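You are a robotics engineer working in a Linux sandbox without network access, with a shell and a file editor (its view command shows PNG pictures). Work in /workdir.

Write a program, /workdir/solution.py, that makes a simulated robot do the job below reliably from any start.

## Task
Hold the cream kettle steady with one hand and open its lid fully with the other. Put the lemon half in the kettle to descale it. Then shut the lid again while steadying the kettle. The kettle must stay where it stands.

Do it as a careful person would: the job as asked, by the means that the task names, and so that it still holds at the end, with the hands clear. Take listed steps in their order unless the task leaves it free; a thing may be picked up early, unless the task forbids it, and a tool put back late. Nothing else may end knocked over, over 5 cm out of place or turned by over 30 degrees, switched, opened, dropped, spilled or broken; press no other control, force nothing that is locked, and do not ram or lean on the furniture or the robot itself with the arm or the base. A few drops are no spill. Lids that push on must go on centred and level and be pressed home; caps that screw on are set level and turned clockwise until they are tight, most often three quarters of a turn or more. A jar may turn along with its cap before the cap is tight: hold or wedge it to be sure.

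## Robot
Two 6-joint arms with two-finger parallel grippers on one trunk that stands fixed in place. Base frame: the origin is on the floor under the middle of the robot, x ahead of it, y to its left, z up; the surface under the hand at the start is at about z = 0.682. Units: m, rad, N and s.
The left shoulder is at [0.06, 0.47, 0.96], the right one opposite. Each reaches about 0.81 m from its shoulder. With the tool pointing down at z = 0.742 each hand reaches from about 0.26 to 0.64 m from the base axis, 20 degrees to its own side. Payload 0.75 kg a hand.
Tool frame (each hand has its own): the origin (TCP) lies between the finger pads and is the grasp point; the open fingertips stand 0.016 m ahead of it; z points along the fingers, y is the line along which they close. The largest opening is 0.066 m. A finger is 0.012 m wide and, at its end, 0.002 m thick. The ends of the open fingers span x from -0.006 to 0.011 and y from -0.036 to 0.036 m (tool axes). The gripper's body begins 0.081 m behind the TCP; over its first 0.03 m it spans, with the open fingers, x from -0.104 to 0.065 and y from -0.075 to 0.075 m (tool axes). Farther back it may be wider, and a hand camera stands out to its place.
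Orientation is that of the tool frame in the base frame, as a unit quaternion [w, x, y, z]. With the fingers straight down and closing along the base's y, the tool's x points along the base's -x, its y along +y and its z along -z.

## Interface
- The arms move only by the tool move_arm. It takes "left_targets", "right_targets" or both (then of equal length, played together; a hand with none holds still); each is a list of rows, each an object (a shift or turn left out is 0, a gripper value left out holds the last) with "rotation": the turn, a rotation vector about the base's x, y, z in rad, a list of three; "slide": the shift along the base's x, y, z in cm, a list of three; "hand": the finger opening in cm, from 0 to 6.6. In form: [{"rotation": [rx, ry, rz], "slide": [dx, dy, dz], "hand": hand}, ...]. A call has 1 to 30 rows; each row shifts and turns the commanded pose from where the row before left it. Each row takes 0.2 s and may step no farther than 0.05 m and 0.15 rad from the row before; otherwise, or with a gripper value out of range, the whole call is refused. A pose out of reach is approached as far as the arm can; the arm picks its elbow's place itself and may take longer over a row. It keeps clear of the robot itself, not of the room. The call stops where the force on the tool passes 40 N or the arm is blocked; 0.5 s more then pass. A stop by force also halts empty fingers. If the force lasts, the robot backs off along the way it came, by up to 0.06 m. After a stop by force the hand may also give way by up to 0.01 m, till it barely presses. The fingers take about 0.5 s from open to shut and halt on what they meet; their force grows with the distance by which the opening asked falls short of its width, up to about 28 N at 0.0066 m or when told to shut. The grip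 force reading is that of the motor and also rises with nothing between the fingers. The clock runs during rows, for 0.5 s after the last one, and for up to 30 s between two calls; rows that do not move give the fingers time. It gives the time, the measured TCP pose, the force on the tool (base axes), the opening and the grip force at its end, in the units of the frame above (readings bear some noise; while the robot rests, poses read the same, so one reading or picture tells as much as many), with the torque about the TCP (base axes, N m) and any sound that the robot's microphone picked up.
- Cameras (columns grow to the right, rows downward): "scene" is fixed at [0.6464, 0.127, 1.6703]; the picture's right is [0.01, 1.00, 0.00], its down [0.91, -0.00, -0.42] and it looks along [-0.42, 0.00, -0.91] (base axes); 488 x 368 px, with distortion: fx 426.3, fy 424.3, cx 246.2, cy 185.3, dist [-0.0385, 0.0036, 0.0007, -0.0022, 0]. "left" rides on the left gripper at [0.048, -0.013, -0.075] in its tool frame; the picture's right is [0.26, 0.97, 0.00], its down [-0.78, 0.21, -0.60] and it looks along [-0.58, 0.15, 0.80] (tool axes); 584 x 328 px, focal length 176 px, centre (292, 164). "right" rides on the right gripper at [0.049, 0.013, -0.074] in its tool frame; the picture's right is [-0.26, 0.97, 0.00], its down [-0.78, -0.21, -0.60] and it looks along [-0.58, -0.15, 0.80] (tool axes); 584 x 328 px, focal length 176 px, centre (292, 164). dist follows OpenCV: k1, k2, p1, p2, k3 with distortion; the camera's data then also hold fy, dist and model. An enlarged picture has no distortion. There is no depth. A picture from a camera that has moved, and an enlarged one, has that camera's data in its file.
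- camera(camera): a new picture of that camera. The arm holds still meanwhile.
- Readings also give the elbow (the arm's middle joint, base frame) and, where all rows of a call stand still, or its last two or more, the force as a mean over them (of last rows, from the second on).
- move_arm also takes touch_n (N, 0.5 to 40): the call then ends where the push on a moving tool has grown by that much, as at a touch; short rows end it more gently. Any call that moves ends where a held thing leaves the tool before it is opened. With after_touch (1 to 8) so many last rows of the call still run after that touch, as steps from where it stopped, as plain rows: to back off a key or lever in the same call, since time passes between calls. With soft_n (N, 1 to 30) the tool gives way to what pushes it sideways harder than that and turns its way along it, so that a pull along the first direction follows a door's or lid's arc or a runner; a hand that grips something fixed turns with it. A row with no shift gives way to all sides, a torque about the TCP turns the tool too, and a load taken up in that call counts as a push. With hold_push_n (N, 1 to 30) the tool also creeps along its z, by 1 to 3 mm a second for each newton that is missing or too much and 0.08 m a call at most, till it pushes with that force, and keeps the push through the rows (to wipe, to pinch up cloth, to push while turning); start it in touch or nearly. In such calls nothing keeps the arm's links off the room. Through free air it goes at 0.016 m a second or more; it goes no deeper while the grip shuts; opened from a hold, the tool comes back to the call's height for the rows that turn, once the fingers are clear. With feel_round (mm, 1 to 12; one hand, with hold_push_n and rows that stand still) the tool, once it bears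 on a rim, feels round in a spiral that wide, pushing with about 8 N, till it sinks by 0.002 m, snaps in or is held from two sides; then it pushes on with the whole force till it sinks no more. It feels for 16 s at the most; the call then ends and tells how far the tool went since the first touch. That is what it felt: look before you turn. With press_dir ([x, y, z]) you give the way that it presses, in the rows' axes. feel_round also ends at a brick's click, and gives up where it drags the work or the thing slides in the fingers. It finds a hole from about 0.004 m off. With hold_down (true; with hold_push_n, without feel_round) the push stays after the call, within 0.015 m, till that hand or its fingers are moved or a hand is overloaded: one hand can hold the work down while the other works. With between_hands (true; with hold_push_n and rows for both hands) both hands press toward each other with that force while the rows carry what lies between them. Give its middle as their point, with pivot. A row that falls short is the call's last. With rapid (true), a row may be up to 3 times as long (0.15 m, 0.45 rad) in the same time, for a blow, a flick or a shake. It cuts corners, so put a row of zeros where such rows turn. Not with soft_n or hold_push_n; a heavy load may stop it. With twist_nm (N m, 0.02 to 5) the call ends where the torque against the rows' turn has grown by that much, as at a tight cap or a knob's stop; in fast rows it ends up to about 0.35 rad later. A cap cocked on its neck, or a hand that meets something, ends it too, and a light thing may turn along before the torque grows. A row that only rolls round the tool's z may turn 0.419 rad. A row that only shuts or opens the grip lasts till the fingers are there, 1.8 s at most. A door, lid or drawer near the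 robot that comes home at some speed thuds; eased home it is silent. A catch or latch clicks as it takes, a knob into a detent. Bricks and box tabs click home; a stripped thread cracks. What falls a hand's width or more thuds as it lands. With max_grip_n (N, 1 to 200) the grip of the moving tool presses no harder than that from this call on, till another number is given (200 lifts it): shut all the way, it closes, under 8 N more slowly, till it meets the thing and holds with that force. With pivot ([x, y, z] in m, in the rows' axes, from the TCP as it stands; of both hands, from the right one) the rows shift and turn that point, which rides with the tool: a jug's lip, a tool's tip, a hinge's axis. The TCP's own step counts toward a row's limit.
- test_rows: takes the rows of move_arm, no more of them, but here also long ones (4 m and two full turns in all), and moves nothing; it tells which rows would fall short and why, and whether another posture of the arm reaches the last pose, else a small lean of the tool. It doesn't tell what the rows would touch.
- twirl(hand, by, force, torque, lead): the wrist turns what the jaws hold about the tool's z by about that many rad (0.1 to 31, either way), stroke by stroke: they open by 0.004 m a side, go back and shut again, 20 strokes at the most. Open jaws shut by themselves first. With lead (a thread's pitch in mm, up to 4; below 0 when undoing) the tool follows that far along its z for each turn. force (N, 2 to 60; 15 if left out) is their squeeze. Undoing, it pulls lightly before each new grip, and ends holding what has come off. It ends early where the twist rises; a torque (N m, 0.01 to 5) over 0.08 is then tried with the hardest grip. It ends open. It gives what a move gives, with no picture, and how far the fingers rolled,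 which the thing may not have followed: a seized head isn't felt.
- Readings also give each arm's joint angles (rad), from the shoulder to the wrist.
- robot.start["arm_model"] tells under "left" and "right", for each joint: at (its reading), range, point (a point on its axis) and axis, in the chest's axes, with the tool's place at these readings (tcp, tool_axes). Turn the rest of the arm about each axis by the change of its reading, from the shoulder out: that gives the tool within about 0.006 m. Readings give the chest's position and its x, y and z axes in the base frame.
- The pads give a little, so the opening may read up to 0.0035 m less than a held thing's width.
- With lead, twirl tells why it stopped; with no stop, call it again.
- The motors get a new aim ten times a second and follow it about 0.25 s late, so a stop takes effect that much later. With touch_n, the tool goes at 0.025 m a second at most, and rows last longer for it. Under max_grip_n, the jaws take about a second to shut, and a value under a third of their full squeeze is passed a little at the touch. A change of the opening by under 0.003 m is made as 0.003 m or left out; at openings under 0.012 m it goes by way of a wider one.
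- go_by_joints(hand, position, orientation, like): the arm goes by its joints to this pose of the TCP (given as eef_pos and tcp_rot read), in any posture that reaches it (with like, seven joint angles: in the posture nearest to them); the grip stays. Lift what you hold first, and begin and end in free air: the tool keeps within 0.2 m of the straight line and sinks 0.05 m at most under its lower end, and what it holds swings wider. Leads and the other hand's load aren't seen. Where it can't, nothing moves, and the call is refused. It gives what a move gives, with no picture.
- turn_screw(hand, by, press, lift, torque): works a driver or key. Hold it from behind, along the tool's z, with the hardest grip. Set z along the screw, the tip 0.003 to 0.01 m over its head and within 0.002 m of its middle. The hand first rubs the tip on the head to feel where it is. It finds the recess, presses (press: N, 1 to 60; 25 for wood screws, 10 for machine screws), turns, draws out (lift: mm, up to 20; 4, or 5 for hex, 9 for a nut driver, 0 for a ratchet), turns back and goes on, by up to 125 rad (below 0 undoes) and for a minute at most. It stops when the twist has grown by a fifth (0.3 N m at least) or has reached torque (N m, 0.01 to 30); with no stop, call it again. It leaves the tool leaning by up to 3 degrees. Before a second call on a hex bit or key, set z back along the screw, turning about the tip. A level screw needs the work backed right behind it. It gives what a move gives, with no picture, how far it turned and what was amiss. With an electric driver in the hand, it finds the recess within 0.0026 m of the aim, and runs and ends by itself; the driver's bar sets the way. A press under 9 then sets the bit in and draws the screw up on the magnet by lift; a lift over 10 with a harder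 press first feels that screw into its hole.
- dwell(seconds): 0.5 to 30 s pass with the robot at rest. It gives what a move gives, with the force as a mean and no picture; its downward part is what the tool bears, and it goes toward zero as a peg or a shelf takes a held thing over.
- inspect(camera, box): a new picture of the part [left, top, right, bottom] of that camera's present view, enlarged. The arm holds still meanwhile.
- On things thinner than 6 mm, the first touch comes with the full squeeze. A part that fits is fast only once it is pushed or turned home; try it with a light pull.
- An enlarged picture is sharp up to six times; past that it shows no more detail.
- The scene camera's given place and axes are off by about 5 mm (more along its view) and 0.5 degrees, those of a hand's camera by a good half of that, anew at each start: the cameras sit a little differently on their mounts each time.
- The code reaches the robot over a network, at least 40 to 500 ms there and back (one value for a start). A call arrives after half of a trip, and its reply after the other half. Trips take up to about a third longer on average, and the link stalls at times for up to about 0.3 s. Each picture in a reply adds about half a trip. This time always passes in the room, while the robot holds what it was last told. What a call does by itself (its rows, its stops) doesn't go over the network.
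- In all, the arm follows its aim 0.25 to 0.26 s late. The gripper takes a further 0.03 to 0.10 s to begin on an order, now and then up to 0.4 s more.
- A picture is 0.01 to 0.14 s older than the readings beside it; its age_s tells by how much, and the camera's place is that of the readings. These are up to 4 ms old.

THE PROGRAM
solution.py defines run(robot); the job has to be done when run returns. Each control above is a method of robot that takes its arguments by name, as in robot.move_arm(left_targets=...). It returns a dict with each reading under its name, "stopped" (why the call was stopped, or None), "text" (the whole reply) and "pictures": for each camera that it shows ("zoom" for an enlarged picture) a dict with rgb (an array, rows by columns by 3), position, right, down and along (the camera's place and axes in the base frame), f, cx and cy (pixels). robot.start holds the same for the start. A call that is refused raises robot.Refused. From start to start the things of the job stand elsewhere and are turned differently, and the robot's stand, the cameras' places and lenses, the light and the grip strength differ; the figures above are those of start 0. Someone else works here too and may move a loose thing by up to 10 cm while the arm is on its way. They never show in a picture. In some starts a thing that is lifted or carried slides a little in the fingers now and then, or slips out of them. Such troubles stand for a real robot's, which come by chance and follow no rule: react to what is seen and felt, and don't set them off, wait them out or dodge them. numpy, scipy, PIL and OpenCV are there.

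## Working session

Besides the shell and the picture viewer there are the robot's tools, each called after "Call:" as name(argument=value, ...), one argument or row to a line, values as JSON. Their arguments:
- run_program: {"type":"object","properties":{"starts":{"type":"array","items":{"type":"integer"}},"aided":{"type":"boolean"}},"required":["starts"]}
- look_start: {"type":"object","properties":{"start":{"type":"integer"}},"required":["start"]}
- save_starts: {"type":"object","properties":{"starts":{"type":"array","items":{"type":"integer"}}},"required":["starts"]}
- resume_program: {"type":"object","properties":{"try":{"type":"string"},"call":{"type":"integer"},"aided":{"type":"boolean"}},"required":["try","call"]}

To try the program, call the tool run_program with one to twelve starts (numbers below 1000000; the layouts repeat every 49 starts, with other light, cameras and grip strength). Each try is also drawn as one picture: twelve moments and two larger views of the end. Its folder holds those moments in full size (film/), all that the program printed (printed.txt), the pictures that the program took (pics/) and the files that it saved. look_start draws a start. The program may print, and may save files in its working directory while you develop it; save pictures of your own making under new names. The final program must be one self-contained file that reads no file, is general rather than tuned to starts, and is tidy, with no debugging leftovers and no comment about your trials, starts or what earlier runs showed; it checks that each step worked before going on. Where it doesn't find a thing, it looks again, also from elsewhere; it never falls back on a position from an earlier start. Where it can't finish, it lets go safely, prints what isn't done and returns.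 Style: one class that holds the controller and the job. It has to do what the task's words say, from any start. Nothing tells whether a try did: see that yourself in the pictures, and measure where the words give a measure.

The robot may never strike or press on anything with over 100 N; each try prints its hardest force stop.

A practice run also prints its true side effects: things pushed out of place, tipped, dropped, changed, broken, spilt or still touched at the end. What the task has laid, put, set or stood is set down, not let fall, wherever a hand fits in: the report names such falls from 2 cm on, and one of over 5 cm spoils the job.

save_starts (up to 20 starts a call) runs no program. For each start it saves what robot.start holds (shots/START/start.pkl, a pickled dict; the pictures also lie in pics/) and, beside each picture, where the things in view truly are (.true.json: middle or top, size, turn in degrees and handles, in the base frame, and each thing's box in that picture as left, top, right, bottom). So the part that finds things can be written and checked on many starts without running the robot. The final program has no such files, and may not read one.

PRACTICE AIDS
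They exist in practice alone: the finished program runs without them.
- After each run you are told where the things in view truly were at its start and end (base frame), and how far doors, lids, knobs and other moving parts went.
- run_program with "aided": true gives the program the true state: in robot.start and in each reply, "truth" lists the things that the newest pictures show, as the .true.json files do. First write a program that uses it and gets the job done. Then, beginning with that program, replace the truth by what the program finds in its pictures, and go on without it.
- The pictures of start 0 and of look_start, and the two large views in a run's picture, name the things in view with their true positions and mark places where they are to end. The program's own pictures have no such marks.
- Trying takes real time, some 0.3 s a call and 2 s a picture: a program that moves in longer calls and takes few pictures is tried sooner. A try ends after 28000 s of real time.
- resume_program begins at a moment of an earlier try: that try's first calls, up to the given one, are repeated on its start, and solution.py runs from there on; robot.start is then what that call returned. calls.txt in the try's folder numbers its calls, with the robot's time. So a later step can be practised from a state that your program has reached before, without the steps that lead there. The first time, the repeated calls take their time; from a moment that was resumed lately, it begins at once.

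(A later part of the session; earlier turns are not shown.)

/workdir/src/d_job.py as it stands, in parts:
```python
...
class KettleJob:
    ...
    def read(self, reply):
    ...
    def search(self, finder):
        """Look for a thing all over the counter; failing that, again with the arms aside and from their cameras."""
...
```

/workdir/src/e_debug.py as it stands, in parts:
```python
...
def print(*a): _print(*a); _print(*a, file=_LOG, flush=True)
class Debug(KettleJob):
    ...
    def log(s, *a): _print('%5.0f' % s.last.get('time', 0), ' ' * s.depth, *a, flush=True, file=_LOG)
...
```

```bash
cd /workdir && cat > dev/lowers.py <<'EOF'
import glob,re,sys
for f in sorted(glob.glob('runs/0[2-9]*_start*/log.txt')):
    if len(sys.argv)>1 and not any(a in f for a in sys.argv[1:]): continue
    L=open(f).read().splitlines()
    plan=[l for l in L if "'pitch'" in l]
    if not plan: continue
    p=eval(plan[0][plan[0].index('{'):])
    for i,l in enumerate(L):
        if '> lower_with_fingers' in l:
            o=[]
            for m in L[i:]:
                if 'follow' in m and 'err' in m: o.append(re.sub(r'\s+',' ',m[m.index('err')+4:]).replace('strain ','s'))
                elif 'TRUE  K' in m: o[-1]+=' lid'+re.search(r'lid (\S+)',m).group(1)
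                elif '!!' in m: o.append('STOP')
                if 'after lower_with' in m: break
            print(f.split('/')[1][:11],plan[0].split()[2][0],'p%d sk%d lp%d v%d r%d lv%.3f f%d'%tuple(p[k] for k in('pitch','skew','last_pitch','veer','roll','lever','flip')),' | '.join(o[1:]))
EOF
python dev/lowers.py
```

```text
023_start1 r p38 sk12 lp42 v15 r30 lv0.055 f1 [0. 0.1 2.1] F30 s[ 0.3 -0.3 -2.1] lid2.9 | [ 0.3 -0.8 0.4] F30 s[-0.4 0.4 0.4] lid2.9
023_start19 l p38 sk12 lp42 v15 r30 lv0.055 f-1 [-0.5 0.6 5.9] F22 s[-0.3 -0.4 -5.5] lid2.9 | [-0.7 0.5 -0.7] F24 s[-0.3 -0.8 -0.6] lid2.9
023_start5 r p38 sk-12 lp42 v-15 r0 lv0.055 f1 [-0.3 -0.4 2.9] F6 s[ 0.3 0.2 -2.5] lid2.9 | [-0.4 0.9 -2.2] F16 s[ 0.1 -0.1 1.8] lid2.9
024_start16 r p46 sk-24 lp15 v-15 r-60 lv0.055 f1 [ 0.9 -0.6 3.8] F31 s[-0.6 0.4 -1.5] lid2.9 | [ 0.2 -0.6 1.1] F29 s[-0.1 0.6 -1.2] lid2.9
024_start20 r p38 sk34 lp15 v0 r60 lv0.055 f-1 [ 5.8 -0.1 8.4] F13 s[-6.1 0.8 -8.2] lid5.2 | [-0.1 -0.4 -1.4] F25 s[ 0. -0.4 -0.1] lid2.9
024_start25 r p38 sk42 lp30 v0 r60 lv0.055 f-1 [ 35.1 -10.2 36. ] F21 s[-32.7 10.5 -35.8] lid46.9 | [20.5 -4.6 23.5] F30 s[-18.9 5.1 -6.1] lid46.9
024_start27 l p38 sk-12 lp42 v0 r0 lv0.055 f-1 [4.3 3.5 3.6] F17 s[-4. -2.2 -4.6] lid3.8 | [-0.4 0.5 0. ] F16 s[0. 0. 0.] lid2.9
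024_start3 r p46 sk24 lp30 v15 r60 lv0.055 f1 [ 0.5 -0.2 1.1] F30 s[-0.5 0.2 -0.8] lid2.9 | [-0.7 -0.2 -1.9] F26 s[ 0.1 -0.1 0.2] lid2.9
024_start32 r p38 sk24 lp30 v0 r30 lv0.055 f1 [-0.2 0.8 4.3] F19 s[-0.5 0.6 -0.3] lid3.8 | [-0.5 -0. 1.7] F21 s[-0.5 0. -0.6] lid2.9
024_start38 r p38 sk-12 lp30 v-15 r-30 lv0.055 f-1 [ 0.8 -0. 3.1] F32 s[-0.9 -1. 0.3] lid2.9 | [0.6 0.4 1.7] F30 s[-0.6 -0.4 0.1] lid2.9
024_start43 r p38 sk-24 lp30 v0 r-30 lv0.055 f-1 [4.4 2. 4.1] F17 s[-4.5 -3.1 -3.5] lid5.5 | [ 0. 0.8 -0.6] F22 s[-0.1 -0.1 0. ] lid2.9
024_start46 r p38 sk0 lp42 v15 r0 lv0.055 f-1 [1.3 0.2 1.9] F19 s[-1.2 -0.3 -1.4] lid2.9 | [ 0.4 1.2 -1.2] F19 s[-1.2 -1.8 0.7] lid2.9
027_start2 l p46 sk-34 lp15 v-15 r-60 lv0.055 f1 [0.8 0.5 4.6] F18 s[-0.2 -0.4 -0.1] lid3.6 | [ 0.4 0.3 -0. ] F19 s[-0.6 -0. 0. ] lid2.9
027_start35 l p54 sk-12 lp54 v-15 r-30 lv0.055 f-1 [ 0. -0.6 -0.1] F22 s[ 0. -0. 0.3] lid2.9 | [ 0. -0.9 -0.4] F19 s[-0.3 1.2 0.1] lid2.9
028_start10 r p38 sk0 lp30 v-15 r-30 lv0.055 f-1 [-0.3 -0.5 3.6] F24 s[0.5 0.1 0.6] lid2.9 | [-1.3 0.6 0.3] F16 s[-0. 0.5 -0.1] lid2.9
028_start11 r p38 sk24 lp30 v0 r30 lv0.055 f1 [ 5.6 -1.7 6.6] F12 s[-5.3 2. -6. ] lid5.6 | [-1.2 0.5 0. ] F21 s[ 0.2 -0.4 -0. ] lid2.9
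028_start2 l p46 sk-34 lp15 v-15 r-60 lv0.055 f-1 [1.4 0.2 4.5] F21 s[-1.2 -0.2 -1.9] lid3.9 | [ 0.2 2.6 -1.7] F16 s[ 0.2 -0.1 0.7] lid2.9
028_start25 l p46 sk-42 lp30 v-15 r-60 lv0.055 f-1 [4.3 2.9 8.1] F15 s[-3.9 -2.7 -7.6] lid7.2 | [-0.5 0.6 -1.5] F16 s[-0.6 0.1 -0.6] lid2.8
028_start35 l p54 sk-12 lp54 v-15 r-30 lv0.055 f-1 [-1.3 -1.2 1.8] F19 s[0.9 0.3 0.6] lid2.9 | [-0.4 -0.9 -0.2] F19 s[-0.5 0.3 -0.4] lid2.9
028_start4 l p38 sk-12 lp42 v0 r0 lv0.055 f-1 [4. 3.3 3.9] F16 s[-3.8 -2.4 -4.2] lid3.0 | [ 0.2 -0.1 1.3] F15 s[-0.2 0.1 0.2] lid2.9
028_start8 r p38 sk0 lp30 v15 r30 lv0.055 f1 [0.6 0.7 1.6] F20 s[-1.2 -0.8 -2.5] lid2.9 | [-0.2 -0.4 -0.3] F22 s[-0.5 -0.2 -0.5] lid2.9
029_start13 r p38 sk12 lp42 v15 r30 lv0.055 f-1 [3.5 0.5 6.1] F14 s[-3.1 -1.2 -5.9] lid3.4 | STOP
029_start17 l p38 sk12 lp42 v0 r0 lv0.055 f1 [ 4.2 -2.2 8.6] F23 s[-3.7 1.3 -4.3] lid2.9 | [ 3.4 7.3 -7.4] F33 s[-3. -7.5 7.3] lid2.8 | STOP
029_start23 r p46 sk-12 lp15 v-15 r-60 lv0.055 f1 [-0.8 -0.9 -0.7] F25 s[ 0.1 -0.1 0.1] lid2.9 | [-0.2 0.3 -0.8] F23 s[ 0.2 -0. 0.8] lid2.9
029_start28 l p38 sk12 lp42 v0 r0 lv0.055 f1 [ 1.8 -1.6 7.4] F16 s[-1.2 1.3 -1.6] lid2.8 | [ 0.1 -0.1 0.4] F16 s[-0.1 0. -0.1] lid2.8
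029_start46 r p38 sk0 lp42 v15 r0 lv0.055 f-1 [0.3 0.4 1.9] F17 s[-0.2 -0.6 -0.6] lid2.9 | [-0.4 -0.9 -1.2] F19 s[-0.1 0.3 0.5] lid2.9
029_start9 l p38 sk12 lp42 v0 r0 lv0.055 f1 [1.1 2.1 8.1] F21 s[-1.2 0.5 -0.7] lid3.3 | [ 9.5 -8.8 -7.4] F35 s[-9. 9. 7.5] lid3.2 | STOP
```

```bash
cd /workdir && for s in 9 17 13; do echo == $s; ls runs/029_start$s | grep -v "^v" | tr '\n' ' '; done; echo; grep -nE " (23[0-9]|24[0-6])\.[0-9]" runs/029_start9/calls.txt | cut -c1-160 | head -30; grep -nE " (26[0-9]|27[0-5])\.[0-9]" runs/029_start17/calls.txt | cut -c1-160 | head -30;  grep -nE " (24[0-9]|25[0-1])\.[0-9]" runs/029_start13/calls.txt | cut -c1-160 | head -30
```

```text
== 9
calls.txt film film.png log.txt pics printed.txt rec.pkl solution.py == 17
calls.txt film film.png log.txt pics printed.txt rec.pkl solution.py == 13
calls.txt film film.png log.txt pics printed.txt rec.pkl solution.py 
168:168 230.1 s move_arm
169:169 231.1 s move_arm
170:170 234.6 s move_arm
171:171 234.7 s camera
172:172 235.8 s move_arm
173:173 241.1 s move_arm
174:174 241.2 s camera
175:175 243.3 s move_arm
176:176 243.4 s camera
177:177 244.9 s move_arm
178:178 245.1 s camera
179:179 245.3 s camera
165:165 261.6 s move_arm
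166:166 261.9 s camera
167:167 263.4 s move_arm
168:168 269.2 s move_arm
169:169 269.5 s camera
170:170 271.9 s move_arm
171:171 272.1 s camera
172:172 273.7 s move_arm
173:173 274.0 s camera
174:174 274.4 s camera
150:150 240.2 s move_arm
151:151 244.8 s move_arm
152:152 245.1 s camera
153:153 247.9 s move_arm
154:154 248.3 s camera
155:155 248.7 s camera
156:156 251.0 s move_arm
157:157 251.3 s camera
```

```bash
cd /workdir && cat dev/rec.py; for s in 9 17 13; do echo == $s; awk '/> get_under_lid/{f=1} /after lift_with/{f=0} f' runs/029_start$s/log.txt | cut -c1-150 | grep -v "TRUE  K" | head -30; done
```

```text
import sys,pickle; sys.path.insert(0,'/workdir/dev')
from off import *
R=pickle.load(open('runs/%s/rec.pkl'%sys.argv[1],'rb')); h=sys.argv[2]
for r in R:
    if float(sys.argv[3])<=r['t']<=float(sys.argv[4]):
        a,q=r['aim'][h],r['q'][h]
        pa,_,_,wa=forward(h,a); pq,_,_,wq=forward(h,q)
        print('%.1f'%r['t'],r['ctx'],'q',q,'lead',np.round((a-q)*1e3),'p',pq,'d',np.round((pa-pq)*1e3),'w %.3f %.3f'%(np.linalg.norm(wq-SHOULDER[h]),np.linalg.norm(wa-SHOULDER[h])),'F%.0f'%r['f'][h],r['st'] and r['st'][:30])
== 9
   54   > get_under_lid
   54    plan left 2.0 {'pitch': 38.0, 'skew': 12.0, 'last_pitch': 42.0, 'veer': 0.0, 'roll': 0.0, 'lever': 0.055, 'aside': 0.018, 'gap': 0.05, 'flip'
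   55    gap l 0.066 -> 0.0656 0.0
   60    see 13 left 0.51 n129 s5 ok lw0.35 K [0.544 0.158 4.934] lid 1.9 L [0. 0. 0. 0. 0.] [ 15. -11.  18. -53. -14. -22.]
   64    move l err [ 0.3 -0.7  0.6] calls 1 F17 strain 0.8
   64    see 14 left 0.49 n102 s1 ok lw0.43 K [0.544 0.158 4.93 ] lid 2.0 L [0. 0. 0. 0. 0.] [ 15. -12.  20. -55. -17. -18.]
   65    move l err [-0.1 -0.6 -0.2] calls 1 F16 strain 0.6
   65    see 15 left 0.49 n93 s1 ok lw0.43 K [0.544 0.158 4.927] lid 2.1 L [0. 0. 0. 0. 0.] [ 14. -12.  21. -57. -17. -16.]
   67    move l err [ 0.1 -0.1  1.3] calls 1 F16 strain 1.2
   68    follow l err [0.  1.  2.9] F18 strain [ 0.9  0.3 -1. ]
   68   TRUE after get_under_lid K [0.556, 0.128] -77.0 tilt 0 lid 2.9 L [0.445, -0.123, 0.695] tilt 0
   68   > lift_with_finger
   70    follow l err [-0.8  0.4 -1.3] F18 strain [ 0.4 -0.4  0. ]
   72    follow l err [-0.3 -0.4 -1.8] F11 strain [0.4 0.2 1.9]
   74    follow l err [ 0.4 -0.5 -1.5] F9 strain [-0.   0.   1.7]
   76    follow l err [ 0.2 -1.4 -0.5] F19 strain [0.4 0.5 0.5]
   78    follow l err [-0.2  1.1  0.6] F21 strain [ 0.7 -0.3  0.1]
   80    follow l err [-0.2 -0.2 -0. ] F21 strain [ 0.2 -0.1 -0.1]
   82    follow l err [-1.1 -0.7 -1. ] F24 strain [1.  0.6 0.9]
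   85    move l err [ 0.2  1.6 -2.7] calls 1 F21 strain 1.2
== 17
   58   > get_under_lid
   58    plan left 1.8 {'pitch': 38.0, 'skew': 12.0, 'last_pitch': 42.0, 'veer': -0.0, 'roll': -0.0, 'lever': 0.055, 'aside': -0.018, 'gap': 0.05, 'fl
   60    gap l 0.066 -> 0.0659 0.0
   64    see 13 left 0.55 n134 s3 ok lw0.33 K [0.434 0.109 5.757] lid 2.5 L [0. 0. 0. 0. 0.] [-21.  -7.  12.  -4. -53. -11.]
   67    move l err [ 1.7 -0.2  0.1] calls 1 F13 strain 1.5
   67    see 14 left 0.57 n101 s1 ok lw0.41 K [0.434 0.108 5.758] lid 2.5 L [0. 0. 0. 0. 0.] [-21.  -7.  12.  -3. -51. -13.]
   70    move l err [-0.2 -1.5  0.4] calls 1 F13 strain 1.5
   70    see 15 left 0.54 n89 s1 ok lw0.39 K [0.434 0.108 5.758] lid 2.5 L [0. 0. 0. 0. 0.] [-21.  -7.  12.  -3. -49. -15.]
   73    move l err [-0.1  0.3 -0.3] calls 2 F15 strain 0.5
   75    follow l err [ 1.1 -2.3  5.6] F16 strain [ 0.8  1.3 -3.3]
   75   TRUE after get_under_lid K [0.462, 0.099] -29.0 tilt 0 lid 2.8 L [0.454, -0.133, 0.695] tilt 0
   75   > lift_with_finger
   77    follow l err [-0.1 -0.9  0.1] F15 strain [ 0.1  0.4 -0.2]
   80    follow l err [0.2 0.7 1.1] F10 strain [ 0.3 -0.   0.4]
   82    follow l err [0.2 1.1 0. ] F10 strain [ 0.  -0.   0.7]
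   85    follow l err [-0.2  1.1 -0.1] F15 strain [ 0.4 -0.   0.1]
   87    follow l err [ 0.1  0.5 -0.1] F16 strain [-0.  -0.1  0.1]
   90    follow l err [ 1.1 -0.1  0.2] F17 strain [0. 0. 0.]
   92    follow l err [-0.5  0.2  0. ] F20 strain [ 0.3  0.3 -0.4]
   95    move l err [0.2 0.1 0.4] calls 1 F17 strain 0.4
== 13
   61   > get_under_lid
   61    plan right 4.0 {'pitch': 38.0, 'skew': 12.0, 'last_pitch': 42.0, 'veer': 15.0, 'roll': 30.0, 'lever': 0.055, 'aside': 0.0, 'gap': 0.05, 'flip
   64    gap r 0.066 -> 0.0656 0.1
   66    see 13 right 0.49 n127 s3 ok lw0.36 K [0.434 0.054 0.115] lid 1.7 L [0. 0. 0. 0. 0.] [ 14.  -2.  10.  -7. -26. -12.]
   69    move r err [-0.5 -0.3 -1.6] calls 1 F17 strain 2.0
   69    see 14 right 0.46 n84 s2 ok lw0.29 K [0.434 0.055 0.108] lid 1.7 L [0. 0. 0. 0. 0.] [ 15.  -1.  11. -16. -25.  -3.]
   71    move r err [-0.4  0.8  0. ] calls 1 F19 strain 0.3
   71    see 15 right 0.42 n69 s1 ok lw0.27 K [0.434 0.055 0.104] lid 1.8 L [0. 0. 0. 0. 0.] [ 14.  -1.  12. -19. -28.  -1.]
   73    move r err [-1.  -0.4 -1. ] calls 1 F20 strain 1.5
   75    follow r err [ 0.5 -0.   1. ] F20 strain [ 0.1  0.3 -0. ]
   75   TRUE after get_under_lid K [0.463, 0.057] 4.0 tilt 0 lid 2.9 L [0.533, -0.138, 0.695] tilt 0
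   75   > lift_with_finger
   77    follow r err [-2.5  0.8 -2.6] F22 strain [ 2.  -1.2  0.6]
   79    follow r err [0.5 0.5 2.3] F9 strain [-0.   0.1  0. ]
   81    follow r err [-0.8  0.5  0.9] F23 strain [ 0.5 -0.5  0. ]
   83    follow r err [0.7 0.9 2.2] F8 strain [0.4 0.1 0.5]
   86    follow r err [-0.1  0.4 -1. ] F21 strain [ 0.3 -0.   0.2]
   88    follow r err [ 0.8 -0.3  1.5] F7 strain [-0.3  0.2 -0.2]
   91    follow r err [-4.1  3.4 -3. ] F29 strain [ 4.1 -3.4  0.8]
   95    move r err [ 0.5 -0.7  1. ] calls 1 F19 strain 0.8
```

```bash
cd /workdir && cat > solution.py <<'EOF'
import numpy as np, cv2
from scipy.spatial.transform import Rotation
def run(robot):
    s=robot.start
    hand='left'
    def shots(tag):
        r=robot.camera(camera='scene'); th={t['name']:t for t in r['truth']}
        k=th['kettle']; print(tag,'K',k['centre'],k['yaw'],k['tilt'],'lid',th['kettle lid']['now'])
        p=r['pictures']['scene']
        c=np.array([k['centre'][0],k['centre'][1],0.88])-p['position']
        u=p['f']*(c@np.array(p['right']))/(c@np.array(p['along']))+p['cx']; v=p['f']*(c@np.array(p['down']))/(c@np.array(p['along']))+p['cy']
        box=[int(u-55),int(v-45),int(u+55),int(v+45)]
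        z=robot.inspect(camera='scene',box=box)['pictures']['zoom']['rgb']; cv2.imwrite('x_%s_scene.png'%tag,z[:,:,::-1])
        z=robot.inspect(camera=hand,box=[170,90,410,270])['pictures']['zoom']['rgb']; cv2.imwrite('x_%s_hand.png'%tag,z[:,:,::-1])
    shots('a')
    q=s[hand+'_tcp_rot']; R=Rotation.from_quat(np.roll(q,-1)).as_matrix(); p0=np.array(s[hand+'_eef_pos'])
    for i in range(8):
        r=robot.move_arm(**{hand+'_targets':[{'slide':(-0.4*R[:,2]).tolist()}]})
        print(i,'moved (tool axes)',np.round((np.array(r[hand+'_eef_pos'])-p0)@R*1e3,1),'F',np.round(np.array(r[hand+'_ft_force'])@R),r['stopped'])
        if i in (2,4,7): shots('b%d'%i)
        if r['stopped']: break
EOF
echo ok
```

```text
ok
```

Call:
resume_program(
  try="029_start9",
  call=174,
  aided=true,
)

```text
start 9: the program ran to its end; ended at 251 s after 20 calls; force stops 0; side effects: kettle lid is still touched; kettle is still touched; picture: runs/030_start9/film.png
truly, at the start (base frame, m): kettle middle [0.555, 0.128, 0.78], turned -77.0 degrees; kettle lid middle [0.549, 0.156, 0.881], turned to -0.0 degrees (shut 0.0, open 82.0); lemon half middle [0.445, -0.123, 0.695], turned -40.0 degrees; lid middle [0.52, 0.315, 0.777], turned -81.0 degrees; apricot jam jar middle [0.52, 0.315, 0.731], turned -81.0 degrees; kettle switch middle [0.467, 0.083, 0.704], turned to -0.0 degrees (shut 0.0, open 14.0); lid middle [0.63, 0.36, 0.777], turned -76.0 degrees
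truly, at the end (base frame, m): kettle middle [0.537, 0.144, 0.78], turned -76.0 degrees; kettle lid middle [0.531, 0.171, 0.884], turned to 3.2 degrees (shut 0.0, open 82.0); lemon half middle [0.522, 0.189, 0.709], turned -82.0 degrees; kettle switch middle [0.449, 0.098, 0.704], turned to 0.0 degrees (shut 0.0, open 14.0); lid middle [0.52, 0.315, 0.777], turned -81.0 degrees; apricot jam jar middle [0.52, 0.315, 0.731], turned -81.0 degrees; lid middle [0.63, 0.36, 0.777], turned -76.0 degrees; mixing bowl middle [0.72, -0.11, 0.728], turned -90.0 degrees; strawberry jam jar middle [0.63, 0.36, 0.731], turned -76.0 degrees; wire hen ornament middle [0.775, 0.36, 0.874], turned -90.0 degrees; slice of bread middle [0.449, 0.51, 0.694]; toaster lever middle [0.67, 0.551, 0.808], slid to -0.0 (shut 0.0, open 0.06); bread tray middle [0.45, 0.58, 0.704], turned -90.0 degrees
truly, parts that move: kettle lid turns from 0 (shut) to 82 (open) degrees: -0 at the start, -0 to 82 on the way, 3.2 at the end; kettle switch turns from 0 (shut) to 14 (open) degrees: -0 at the start, -0 to -0 on the way, 0 at the end; igniter button slides from 0 (shut) to 4 (open) mm: -0 at the start, -0 to -0 on the way, -0 at the end; match box lid turns from 0 (shut) to 88 (open) degrees: -0 at the start, -0 to -0 on the way, -0 at the end; toaster lever slides from 0 (shut) to 60 (open) mm: -0 at the start, -0 to -0 on the way, -0 at the end; left ring knob turns from 0 (shut) to 160 (open) degrees: 0 at the start, 0 to 0 on the way, 0 at the end
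a K [0.556, 0.128, 0.78] -78.0 0 lid 3.3
0 moved (tool axes) [-1.2 -0.9 -0.6] F [15.  5. 23.] None
1 moved (tool axes) [-3.1 -1.7 -2.5] F [14.  5. 23.] None
2 moved (tool axes) [-5.2 -3.  -4.5] F [13.  3. 26.] None
b2 K [0.55, 0.132, 0.78] -77.0 0 lid 3.3
3 moved (tool axes) [-6.7 -4.2 -6.6] F [14.  2. 27.] None
4 moved (tool axes) [-8.6 -5.8 -9. ] F [13.  3. 29.] None
b4 K [0.546, 0.137, 0.78] -77.0 0 lid 3.3
5 moved (tool axes) [-10.3  -7.2 -11.2] F [12.  1. 31.] None
6 moved (tool axes) [-11.9  -8.5 -13.2] F [13.  0. 33.] None
7 moved (tool axes) [-14.  -10.8 -16.6] F [12. -1. 35.] None
b7 K [0.537, 0.144, 0.78] -76.0 0 lid 3.2
```

```bash
cd /workdir/runs/030_start9 && python -c "
import cv2,numpy as np
ims=[cv2.imread('x_%s_%s.png'%(t,c)) for t in ('a','b7') for c in ('scene','hand')]
print([i.shape for i in ims])
ims=[cv2.resize((255*(i/255.)**.6).astype(np.uint8),(720,560),interpolation=cv2.INTER_CUBIC) for i in ims]
cv2.imwrite('/tmp/m.png',np.vstack([np.hstack(ims[:2]),np.hstack(ims[2:])]))"
```

```text
[(372, 488, 3), (328, 584, 3), (372, 488, 3), (328, 584, 3)]
```

View /tmp/m.png

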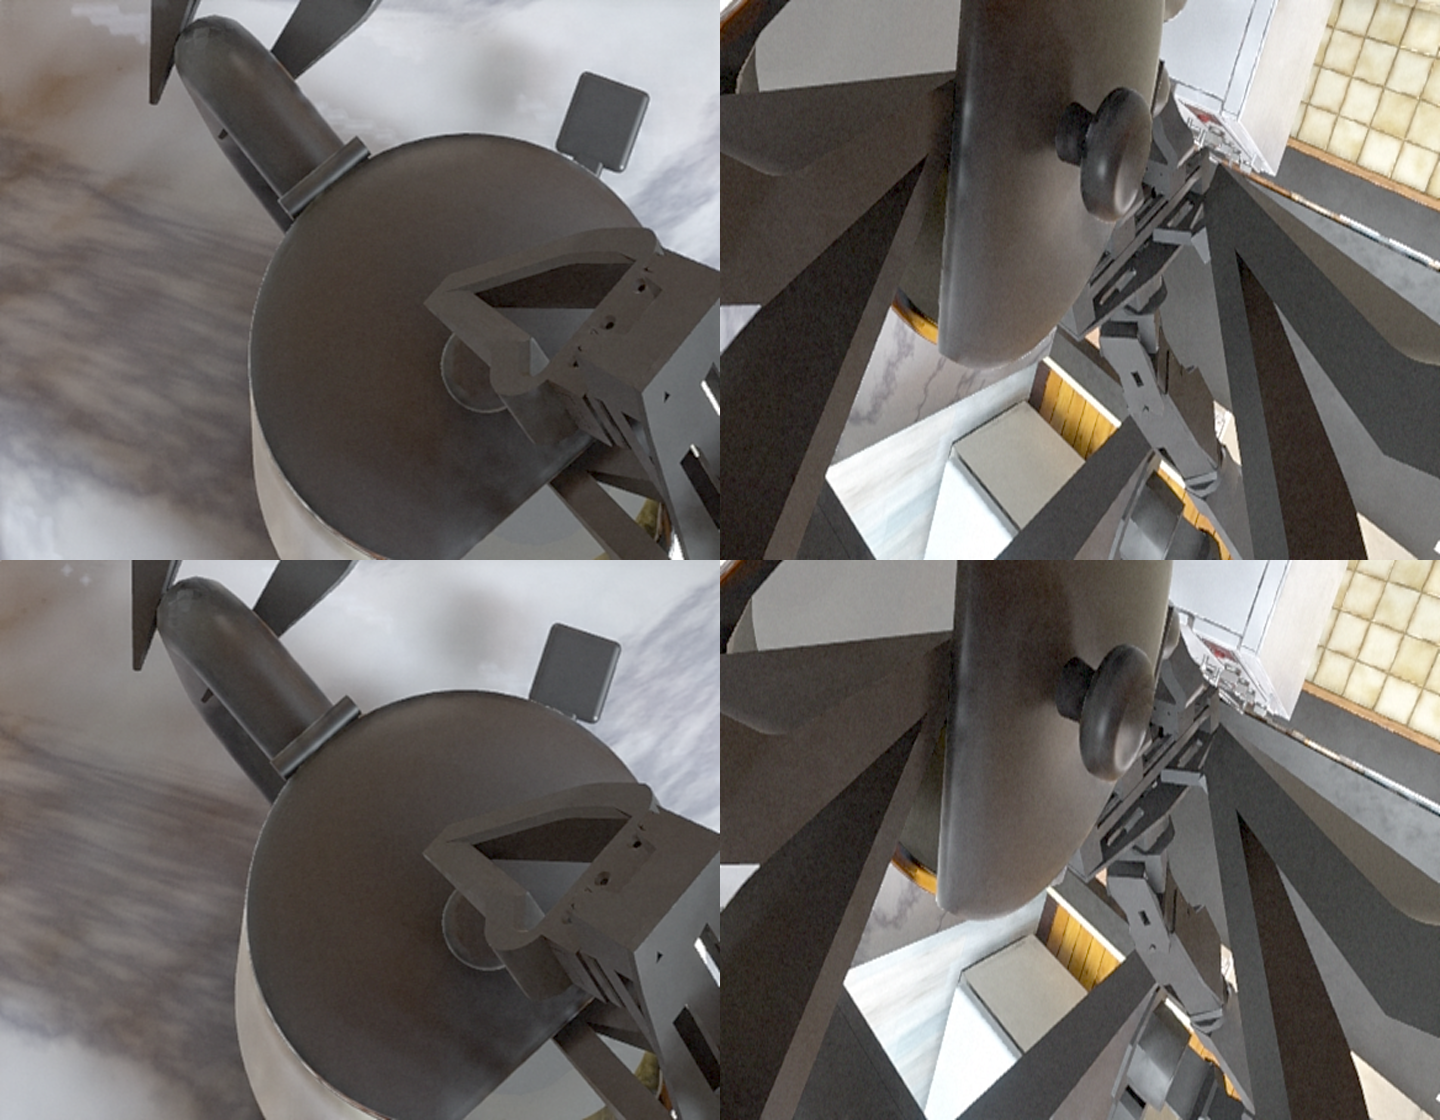

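```bash
cd /workdir && awk '/> shut_lid/{f=1} f' runs/029_start22/log.txt | cut -c1-150 | sed -n '70,100p'; echo; awk '/> free_catch/{f=1} /after open_lid/{f=0} f' runs/029_start22/log.txt | cut -c1-150; cat > dev/presses.py <<'EOF'
import glob,re,sys
for f in sorted(glob.glob('runs/0[2-9]*_start*/log.txt')):
    if len(sys.argv)>1 and not any(a in f for a in sys.argv[1:]): continue
    L=open(f).read().splitlines()
    for i,l in enumerate(L):
        if '> press_home' in l:
            kn=[m for m in L[:i] if ' knob {' in m]
            kn=eval(kn[-1][kn[-1].index('{'):]) if kn else {}
            pre=''
            if 'TRUE  K' in L[i-1]: pre=re.sub(r'\s+',' ',L[i-2][L[i-2].index('err'):])+' lid'+re.search(r'lid (\S+)',L[i-1]).group(1)
            o=[];end=''
            for m in L[i:]:
                if 'lean' in m: o.append(m)
                if 'click' in m: end+='click '
                if 'stopped' in m: end+='STOP '
                if 'after press_home' in m: end+='lid'+re.search(r'lid (\S+)',m).group(1); break
            last=re.sub(r'\s+',' ',o[-1][o[-1].index('lean')+5:o[-1].index('gap')])
            print(f.split('/')[1][:11],'az%.1f el%.2f fo%.1f sw%.1f'%tuple(kn.get(k,0) for k in('azimuth','elevation','follow','sweep')),pre,'|',last,end)
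EOF
python dev/presses.py 023 024 027 028 029
```

```text
  313    see 42 left 0.49 n77 s1 ok lw0.49 K [0.435 0.163 3.596] lid 2.8 L [ 0.357  0.042 -0.16  -0.133  1.   ] [ -0.  -2.   2.  -4.  13. -44.]
  315    move l err [-0.2 -1.2 -0.9] calls 1 F8 strain 1.6
  317    gap l 0.0 -> 0.0216 29.0
  317   TRUE after grip_knob K [0.41, 0.148] -154.0 tilt 0 lid 2.6
  317   > press_home
  319    lean l [-0.8  0.  -4. ] moved [-0.6 -0.  -0.1] F15 gap 0.0216
  320    lean l [-1.4  0.  -7. ] moved [-0.5 -0.2 -0.7] F21 gap 0.0216
  321    lean l [ -2.   0. -10.] moved [-0.8  0.2 -0.6] F27 gap 0.0216
  322    !!  ['heard: click'] {'left': 22, 'right': 13}
  322    lean l [ -2.6   0.  -13. ] moved [-2.  -1.6 -4. ] F22 gap 0.0216
  322   TRUE after press_home K [0.411, 0.149] -153.0 tilt 0 lid -0.0
  325   gap l 0.044 -> 0.0441 0.1
  328   move l err [-0.8  0.   1.6] calls 1 F10 strain 0.4
  328   see 43 left 0.53 n123 s6 ok lw0.53 K [0.435 0.163 3.595] lid 0.7 L [ 0.357  0.042 -0.159 -0.133  1.   ] [ -2.  -4.  -2.  -8.   6. -41.]
  328  TRUE after shut_lid K [0.412, 0.151] -150.0 tilt 0 lid -0.0
  336  gap r 0.044 -> 0.044 0.1
  339  move r err [-0.8 -1.  -1.5] calls 1 F16 strain 0.1
Done.
real 1272 s, robot 345 s

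   45   > free_catch
   47    lean l [0.3 0.  3. ] moved [-0.4 -0.  -0.2] F15 gap 0.022
   48    lean l [0.6 0.  6. ] moved [ 0.2 -0.3 -0.5] F24 gap 0.0221
   50    lean r [-2.4  0.  -7.4] moved [-1.   1.6 -0.5] F15 gap 0.0211
   51    lean l [0.9 0.  9. ] moved [ 3.   4.6 12.8] F11 gap 0.0216
   52    lean r [-1.5  0.  -5. ] moved [-2.   3.2 -2.2] F14 gap 0.021
   52   TRUE after free_catch K [0.411, 0.147] -155.0 tilt 0 lid 11.1 L [0.518, -0.035, 0.695] tilt 0
   55   follow l err [-0.9  0.3 -2.5] F23 strain [ 0.9 -0.2  2.4]
   55   TRUE  K [0.411, 0.147] -155.0 tilt 0 lid 24.4 L [0.518, -0.035, 0.695] tilt 0
   57   follow l err [-1.5  0.1 -1. ] F20 strain [ 1.5 -0.1  1. ]
   57   TRUE  K [0.411, 0.147] -155.0 tilt 0 lid 43.6 L [0.518, -0.035, 0.695] tilt 0
   59   follow l err [-2.3  0.3 -2.1] F23 strain [ 2.3 -0.3  2.1]
   59   TRUE  K [0.411, 0.147] -155.0 tilt 0 lid 61.0 L [0.518, -0.035, 0.695] tilt 0
   61   follow l err [-0.6  0.3 -1.5] F19 strain [ 0.6 -0.8  0.9]
   61   TRUE  K [0.411, 0.147] -155.0 tilt 0 lid 81.6 L [0.518, -0.035, 0.695] tilt 0
   62   follow l err [-6.1 -0.3  0.5] F8 strain [ 5.3  0.6 -0.8]
   62   TRUE  K [0.41, 0.147] -155.0 tilt 0 lid 82.0 L [0.518, -0.035, 0.695] tilt 0
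   65   gap l 0.044 -> 0.044 0.1
   68   move l err [-1.2  0.1  0.2] calls 1 F10 strain 1.1
   73   see 13 scene 0.58 n285 s7 ok lw0.47 K [0.435 0.164 3.579] lid 81.2 L [0. 0. 0. 0. 0.] 
023_start0 az4.2 el0.96 fo1.0 sw1.4 err [7.3 3.1 2.2] F19 strain [-7.2 -2.9 -2. ] lid3.1 | l [ -2.6 0. -13. ] moved [-1.3 -0.8 -3.9] F24  click lid-0.0
023_start1 az4.6 el0.52 fo0.0 sw0.2  | r [ -2. 0. -10.] moved [-1.2 -0.8 -3.7] F26  click lid-0.0
023_start12 az5.0 el0.52 fo1.0 sw1.4 err [ 3.2 2.7 -3. ] F22 strain [-2.9 -3.1 0.4] lid4.8 | l [ -3.2 0. -16. ] moved [-3.8 -4. -6.4] F33  click lid-0.0
023_start15 az4.0 el0.80 fo1.0 sw1.4 err [6.9 2.3 4.2] F10 strain [-6.4 -2.1 -3.8] lid3.3 | l [ -2.6 0. -13. ] moved [-1. -1.7 -4.7] F24  click lid-0.0
023_start19 az4.4 el0.66 fo0.0 sw0.2  | l [ -2. 0. -10.] moved [-1.7 0.4 -2.2] F2  click STOP lid-0.0
023_start29 az4.4 el0.30 fo1.0 sw1.4 err [-0.7 -0.9 0.1] F8 strain [ 0.1 0.7 -0.7] lid5.0 | l [ -2. 0. -10.] moved [-3. 0.1 -7.3] F21  click lid-0.0
023_start36 az4.8 el0.66 fo1.0 sw1.4 err [-0.7 2.3 0.7] F19 strain [0. 0. 0.] lid3.9 | l [ -2. 0. -10.] moved [-1.8 -0.1 -6. ] F22  click lid-0.0
023_start44 az1.9 el0.30 fo1.0 sw1.4 err [ 0.7 1.2 -1.9] F8 strain [-0.9 -1.2 1.6] lid4.1 | l [-1.4 0. -7. ] moved [-2.1 -0. -6.1] F15  click lid-0.0
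023_start48 az0.0 el1.36 fo0.2 sw1.4 err [-1.1 0.9 1.7] F18 strain [ 0. -1. 0.] lid3.3 | l [ -2. 0. -10.] moved [-0.6 -0.9 -5.6] F14  click lid-0.0
023_start5 az2.9 el0.80 fo0.0 sw0.2  | r [-1.4 0. -7. ] moved [-1.6 -0.5 -4.3] F26  click lid-0.0
023_start7 az0.0 el1.13 fo0.6 sw1.4 err [-0.1 2.2 2.2] F17 strain [-0.7 -0.9 -0.2] lid5.5 | l [ -3.8 0. -19. ] moved [-1.6 -3.3 -7. ] F34  click lid-0.0
024_start11 az1.7 el0.38 fo1.0 sw1.4 err [ 1.6 -0.6 2. ] F15 strain [-0.7 0.6 -0.9] lid2.8 | l [ -2. 0. -10.] moved [-0.6 0. -3.3] F22  click lid-0.0
024_start16 az2.3 el0.52 fo0.0 sw0.2  | r [-0.8 0. -4. ] moved [-1.6 -0.7 -3.2] F11  click lid-0.0
024_start20 az4.6 el0.38 fo0.0 sw0.2  | r [-1.4 0. -7. ] moved [-1.2 -0.3 -3.5] F13  click lid-0.0
024_start25 az4.6 el0.38 fo0.0 sw0.2  | r [-0.8 0. -4. ] moved [-1.3 -0.2 -2.8] F7  click lid-0.0
024_start27 az3.4 el1.36 fo0.0 sw0.2  | l [ -2. 0. -10.] moved [-1.8 0.1 -4.4] F28  click lid-0.0
024_start3 az4.2 el0.52 fo0.0 sw0.2  | r [-1.4 0. -7. ] moved [-1.2 -0.5 -4.4] F13  click lid-0.0
024_start32 az3.6 el0.66 fo0.0 sw0.2  | r [-0.8 0. -4. ] moved [-1.9 0.5 -3.2] F16  click lid-0.0
024_start38 az1.9 el0.52 fo0.0 sw0.2  | r [-1.4 0. -7. ] moved [-2. -0.6 -3.4] F17  click lid-0.0
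024_start43 az1.9 el0.52 fo0.0 sw0.2  | r [-1.4 0. -7. ] moved [-0.9 0.4 -4.6] F12  click lid-0.0
024_start46 az3.6 el1.13 fo0.0 sw0.2  | r [-0.8 0. -4. ] moved [-1.2 -0.3 -3.5] F17  click lid-0.0
027_start2 az2.5 el0.96 fo0.0 sw0.2  | l [-1.4 0. -7. ] moved [-1.4 0.7 -3.9] F22  click lid-0.0
027_start35 az2.5 el0.96 fo0.0 sw0.2  | l [-1.4 0. -7. ] moved [-1.6 0.5 -3.6] F23  click lid-0.0
028_start10 az2.9 el0.66 fo0.0 sw0.2  | r [-1.4 0. -7. ] moved [-2.6 -1. -3.7] F23  click lid-0.0
028_start11 az4.6 el0.52 fo0.0 sw0.2  | r [ -2. 0. -10.] moved [-2. 0.1 -3.3] F26  click lid-0.0
028_start2 az2.7 el0.96 fo0.0 sw0.2  | l [-1.4 0. -7. ] moved [-2.3 0.2 -4.8] F11  click lid-0.0
028_start25 az2.9 el1.13 fo0.0 sw0.2  | l [-0.8 0. -4. ] moved [-1.5 -0.5 -2.7] F15  click lid-0.0
028_start35 az2.7 el0.96 fo0.0 sw0.2  | l [-1.4 0. -7. ] moved [-2.3 0.3 -5.6] F24  click lid-0.0
028_start4 az3.4 el1.36 fo0.0 sw0.2  | l [-1.4 0. -7. ] moved [-1.9 0. -4.4] F9  click lid-0.0
028_start44 az1.9 el0.30 fo1.0 sw1.4 err [ 0.6 -0.2 0.5] F11 strain [-0.7 -0.6 -0.3] lid2.7 | l [-1.4 0. -7. ] moved [-0.7 0.3 -4.5] F18  click lid-0.0
028_start6 az4.4 el0.38 fo1.0 sw1.4 err [ 0.9 -0.6 -0.3] F11 strain [-1. 0.7 0.2] lid2.9 | l [-0.8 0. -4. ] moved [-1.4 -1.2 -3.7] F12  click lid-0.0
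028_start8 az3.4 el0.66 fo0.0 sw0.2  | r [ -2. 0. -10.] moved [-1.7 -0.5 -3.9] F26  click lid-0.0
029_start13 az3.6 el0.80 fo0.0 sw0.2  | r [-1.4 0. -7. ] moved [-1.9 -0.4 -3.7] F20  click lid-0.0
029_start14 az1.7 el0.38 fo1.0 sw1.4 err [ 1.2 -0.4 1.7] F16 strain [-0.3 0.7 -0.8] lid4.3 | l [ -2.6 0. -13. ] moved [-1.9 0.3 -5.2] F23  click lid-0.0
029_start17 az2.9 el1.36 fo0.0 sw0.2  | l [ -3.8 0. -19. ] moved [-1.6 0.2 -2.8] F4  STOP lid-0.0
029_start17 az2.9 el1.36 fo0.0 sw0.2  | l [ -3.8 0. -19. ] moved [-1.6 0.6 -2.6] F5  STOP lid-0.0
029_start18 az4.6 el1.13 fo1.0 sw1.4 err [3.2 0.3 2.5] F28 strain [-2.9 -0.7 -2.7] lid1.9 | l [-1.4 0. -7. ] moved [-2.2 -0.9 -2.1] F21  click lid-0.0
029_start21 az0.0 el0.96 fo0.0 sw1.4 err [0.3 0. 0.8] F10 strain [-0.1 -0.3 -2.8] lid3.8 | l [ -2.6 0. -13. ] moved [-2.4 -2.2 -5.9] F23  click lid-0.0
029_start22 az0.0 el1.13 fo0.2 sw1.4 err [ 4.5 -0.2 9.2] F19 strain [ -3.3 -0.5 -10.5] lid7.9 | l [ -5. 0. -25.] moved [-1.6 -2.9 -5.8] F2  STOP lid2.8
029_start22 az0.0 el1.13 fo0.2 sw1.4  | l [ -2.6 0. -13. ] moved [-2. -1.6 -4. ] F22  click lid-0.0
029_start23 az3.4 el0.66 fo0.0 sw0.2  | r [ -2. 0. -10.] moved [-2.3 0.7 -6.9] F16  click lid-0.0
029_start24 az0.0 el1.13 fo0.4 sw1.4 err [0.6 0.6 0.8] F18 strain [-0.4 -0.5 -0.5] lid4.7 | l [-1.4 0. -7. ] moved [-1.1 -1.5 -5.6] F10  click lid-0.0
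029_start26 az4.4 el0.38 fo1.0 sw1.4 err [-0.1 -0.1 -1.4] F8 strain [-0.3 0.3 0.5] lid3.9 | l [ -2. 0. -10.] moved [-1.9 -0.1 -4.4] F20  click lid-0.0
029_start28 az3.1 el1.13 fo0.0 sw0.2  | l [-1.4 0. -7. ] moved [-1.9 0. -4.9] F23  click lid-0.0
029_start46 az3.6 el1.13 fo0.0 sw0.2  | r [-1.4 0. -7. ] moved [-1.4 0.2 -3.8] F28  click lid-0.0
029_start9 az3.4 el1.13 fo0.0 sw0.2  | l [ -2. 0. -10.] moved [-2.9 -0.9 -5.7] F23  click lid-0.0
```

```bash
cd /workdir && cat dev/drift.py; python dev/drift.py 029; python dev/drift.py 028; grep -h "heard" runs/02[3-9]*/log.txt | sed 's/.*\[.heard/heard/; s/\].*//' | sort | uniq -c; awk '/> shut_lid/{f=1} f' runs/029_start21/log.txt | cut -c1-150 | head -60; grep "plan " runs/029_start21/log.txt | head -3
```

```text
import sys,glob,re,numpy as np
for f in sorted(glob.glob(f'/workdir/runs/{sys.argv[1]}_start*/log.txt')):
    k0=None;o='';prev=(0,0,0);mx=0
    for l in open(f):
        m=re.search(r'TRUE (?:after )?(\w*) ?K \[(\S+), (\S+)\] (\S+) tilt (\d+)',l)
        if not m: continue
        y=np.radians(float(m[4]));k=np.array([float(m[2])-.0315*np.cos(y),float(m[3])-.0315*np.sin(y),float(m[4])]);t=int(m[5])
        if k0 is None:
            sys.path.insert(0,'/workdir/dev');from layouts import layout
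            k0=layout(int(re.search(r'start(\d+)',f)[1])%49)[0].copy();k0[2]=np.degrees(k0[2])
        d=(np.linalg.norm(k[:2]-k0[:2])*1e3,(k[2]-k0[2]+180)%360-180,t)
        if abs(d[0]-prev[0])>=2.5 or abs(d[1]-prev[1])>=2.5 or t!=prev[2]: o+=' | %s %s %.0fmm %.0f° t%d'%(l.split()[0],m[1],*d);prev=d
    print(f.split('/')[-2][4:],o)
start13  | 54 free_catch 2mm -3° t0 | 248 lower_with_fingers 13mm -1° t0 | 251 recover 39mm 0° t0 | 275 recover 14mm 2° t0
start14 
start17  | 272  24mm -2° t0 | 274 lower_with_fingers 31mm -3° t0
start18  | 60 free_catch 5mm -1° t0
start21  | 49 free_catch 10mm -1° t0
start22  | 52 free_catch 5mm -1° t0 | 328 shut_lid 6mm 4° t0
start23 
start24  | 57 free_catch 3mm 0° t0 | 71  2mm 0° t1 | 82 open_lid 3mm 0° t0
start26 
start28 
start46 
start9  | 243  19mm 0° t0 | 245 lower_with_fingers 39mm 2° t0 | 269 recover 21mm 2° t0
start10 
start11 
start13  | 56 free_catch 3mm -2° t0
start2 
start25 
start35 
start4 
start44 
start46 
start6 
start8  | 50  3mm 0° t0
start9 
     45 heard: click'
  236  > shut_lid
  236   > hold_kettle
  236    plan right 1.2 {'at': 16.0, 'azimuth': 67.5, 'elevation': 24.0, 'flip': 1.0, 'roll': 0.0, 'shy': -0.003}
  238    gap r 0.044 -> 0.0439 0.0
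  243    see 36 right 0.50 n106 s1 ok K [0.502 0.149 3.436] lid 81.8 L [ 0.349 -0.002 -0.187  0.094  1.   ] [ 14.  -1.   8. -40.  14. -27.]
  246    move r err [ 0.2 -0.4  0.7] calls 1 F17 strain 1.1
  246    see 37 right 0.47 n92 s1 ok K [0.502 0.149 3.437] lid 81.8 L [ 0.349 -0.002 -0.187  0.094  1.   ] [ 14.   1.   8. -39.  15. -23.]
  248    move r err [-0.3  1.5 -0. ] calls 1 F19 strain 0.0
  249    gap r 0.0 -> 0.0227 33.1
  251    lean r [-1.5  0.  -5. ] moved [ 0.8 -0.3 -1.4] F15 gap 0.022
  251   TRUE after hold_kettle K [0.479, 0.141] -164.0 tilt 0 lid 81.8 L [0.495, 0.105, 0.716] tilt 114
  251   see 38 scene 0.53 n312 s1 ok lw0.45 K [0.501 0.148 3.43 ] lid 81.6 L [ 0.349 -0.002 -0.187  0.094  1.   ] 
  251   > grip_knob
  251    knob {'azimuth': 0.0, 'elevation': 0.96, 'follow': 0.0, 'flip': -1.0, 'sweep': 1.43}
  253    gap l 0.048 -> 0.0479 0.0
  256    see 39 left 0.54 n166 s3 ok lw0.48 K [0.501 0.147 3.434] lid 82.1 L [ 0.349 -0.002 -0.189  0.094  1.   ] [ 15.  10. -19. -56.  44. -36.]
  259    move l err [-0.5 -0.9 -0.8] calls 1 F8 strain 0.7
  259    see 40 left 0.53 n147 s1 ok lw0.47 K [0.501 0.147 3.435] lid 82.0 L [ 0.348 -0.002 -0.19   0.094  1.   ] [ 15.   7. -15. -57.  42. -36.]
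  261    move l err [-1.  -0.  -1.2] calls 1 F8 strain 1.1
  262    gap l 0.0 -> 0.0227 33.1
  262   TRUE after grip_knob K [0.479, 0.141] -163.0 tilt 0 lid 82.0
  263   follow l err [ 1.3  0.4 -0.5] F18 strain [-0.8  0.   0.1]
  263   TRUE  K [0.479, 0.141] -163.0 tilt 0 lid 64.8
  265   follow l err [-0.   0.3  0.5] F17 strain [-0.2  0.5 -0.6]
  265   TRUE  K [0.479, 0.141] -163.0 tilt 0 lid 46.7
  267   follow l err [ 0.3 -0.2 -0.7] F18 strain [-0.6  0.7  0.8]
  267   TRUE  K [0.479, 0.141] -163.0 tilt 0 lid 29.3
  269   follow l err [0.2 0.3 0.1] F16 strain [-0.7  0.5 -0.4]
  269   TRUE  K [0.479, 0.141] -163.0 tilt 0 lid 12.2
  270   follow l err [0.3 0.  0.8] F10 strain [-0.1 -0.3 -2.8]
  270   TRUE  K [0.479, 0.141] -163.0 tilt 0 lid 3.8
  270   > press_home
  271    lean l [-0.8  0.  -4. ] moved [-0.6 -0.3 -3. ] F9 gap 0.0227
  273    lean l [-1.4  0.  -7. ] moved [-1.3 -1.3 -3.4] F10 gap 0.0227
  274    lean l [ -2.   0. -10.] moved [-1.3 -0.8 -3. ] F27 gap 0.0227
  275    !!  ['heard: click'] {'left': 23, 'right': 13}
  275    lean l [ -2.6   0.  -13. ] moved [-2.4 -2.2 -5.9] F23 gap 0.0227
  275   TRUE after press_home K [0.48, 0.142] -162.0 tilt 0 lid -0.0
  278   gap l 0.044 -> 0.0436 0.1
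  280   move l err [-0.2  0.6  0.2] calls 1 F9 strain 1.5
  280   see 41 left 0.53 n86 s3 ok lw0.51 K [0.501 0.147 3.435] lid -0.8 L [ 0.348 -0.002 -0.19   0.094  1.   ] [ 14.   9. -15. -61.  41. -37.]
  280  TRUE after shut_lid K [0.48, 0.142] -162.0 tilt 0 lid -0.0
  287  gap r 0.044 -> 0.0443 0.1
  290  move r err [ 1.1 -0.8 -0.4] calls 1 F19 strain 1.1
Done.
real 1062 s, robot 295 s
    9    plan right 1.2 {'at': 16.0, 'azimuth': 67.5, 'elevation': 24.0, 'flip': 1.0, 'roll': 0.0, 'shy': -0.003}
   88   plan right 12.3 {'place': 27.0, 'azimuth': 195.0, 'flip': -1.0, 'elevation': 48.0, 'dip': 8.0, 'roll': 180.0, 'x': 0.407, 'y': -0.016}
  132   plan right 10.5 {'place': 18.0, 'azimuth': 270.0, 'flip': 1.0, 'elevation': 44.0, 'dip': 0.0, 'roll': -180.0, 'x': 0.348, 'y': 0.036}
```

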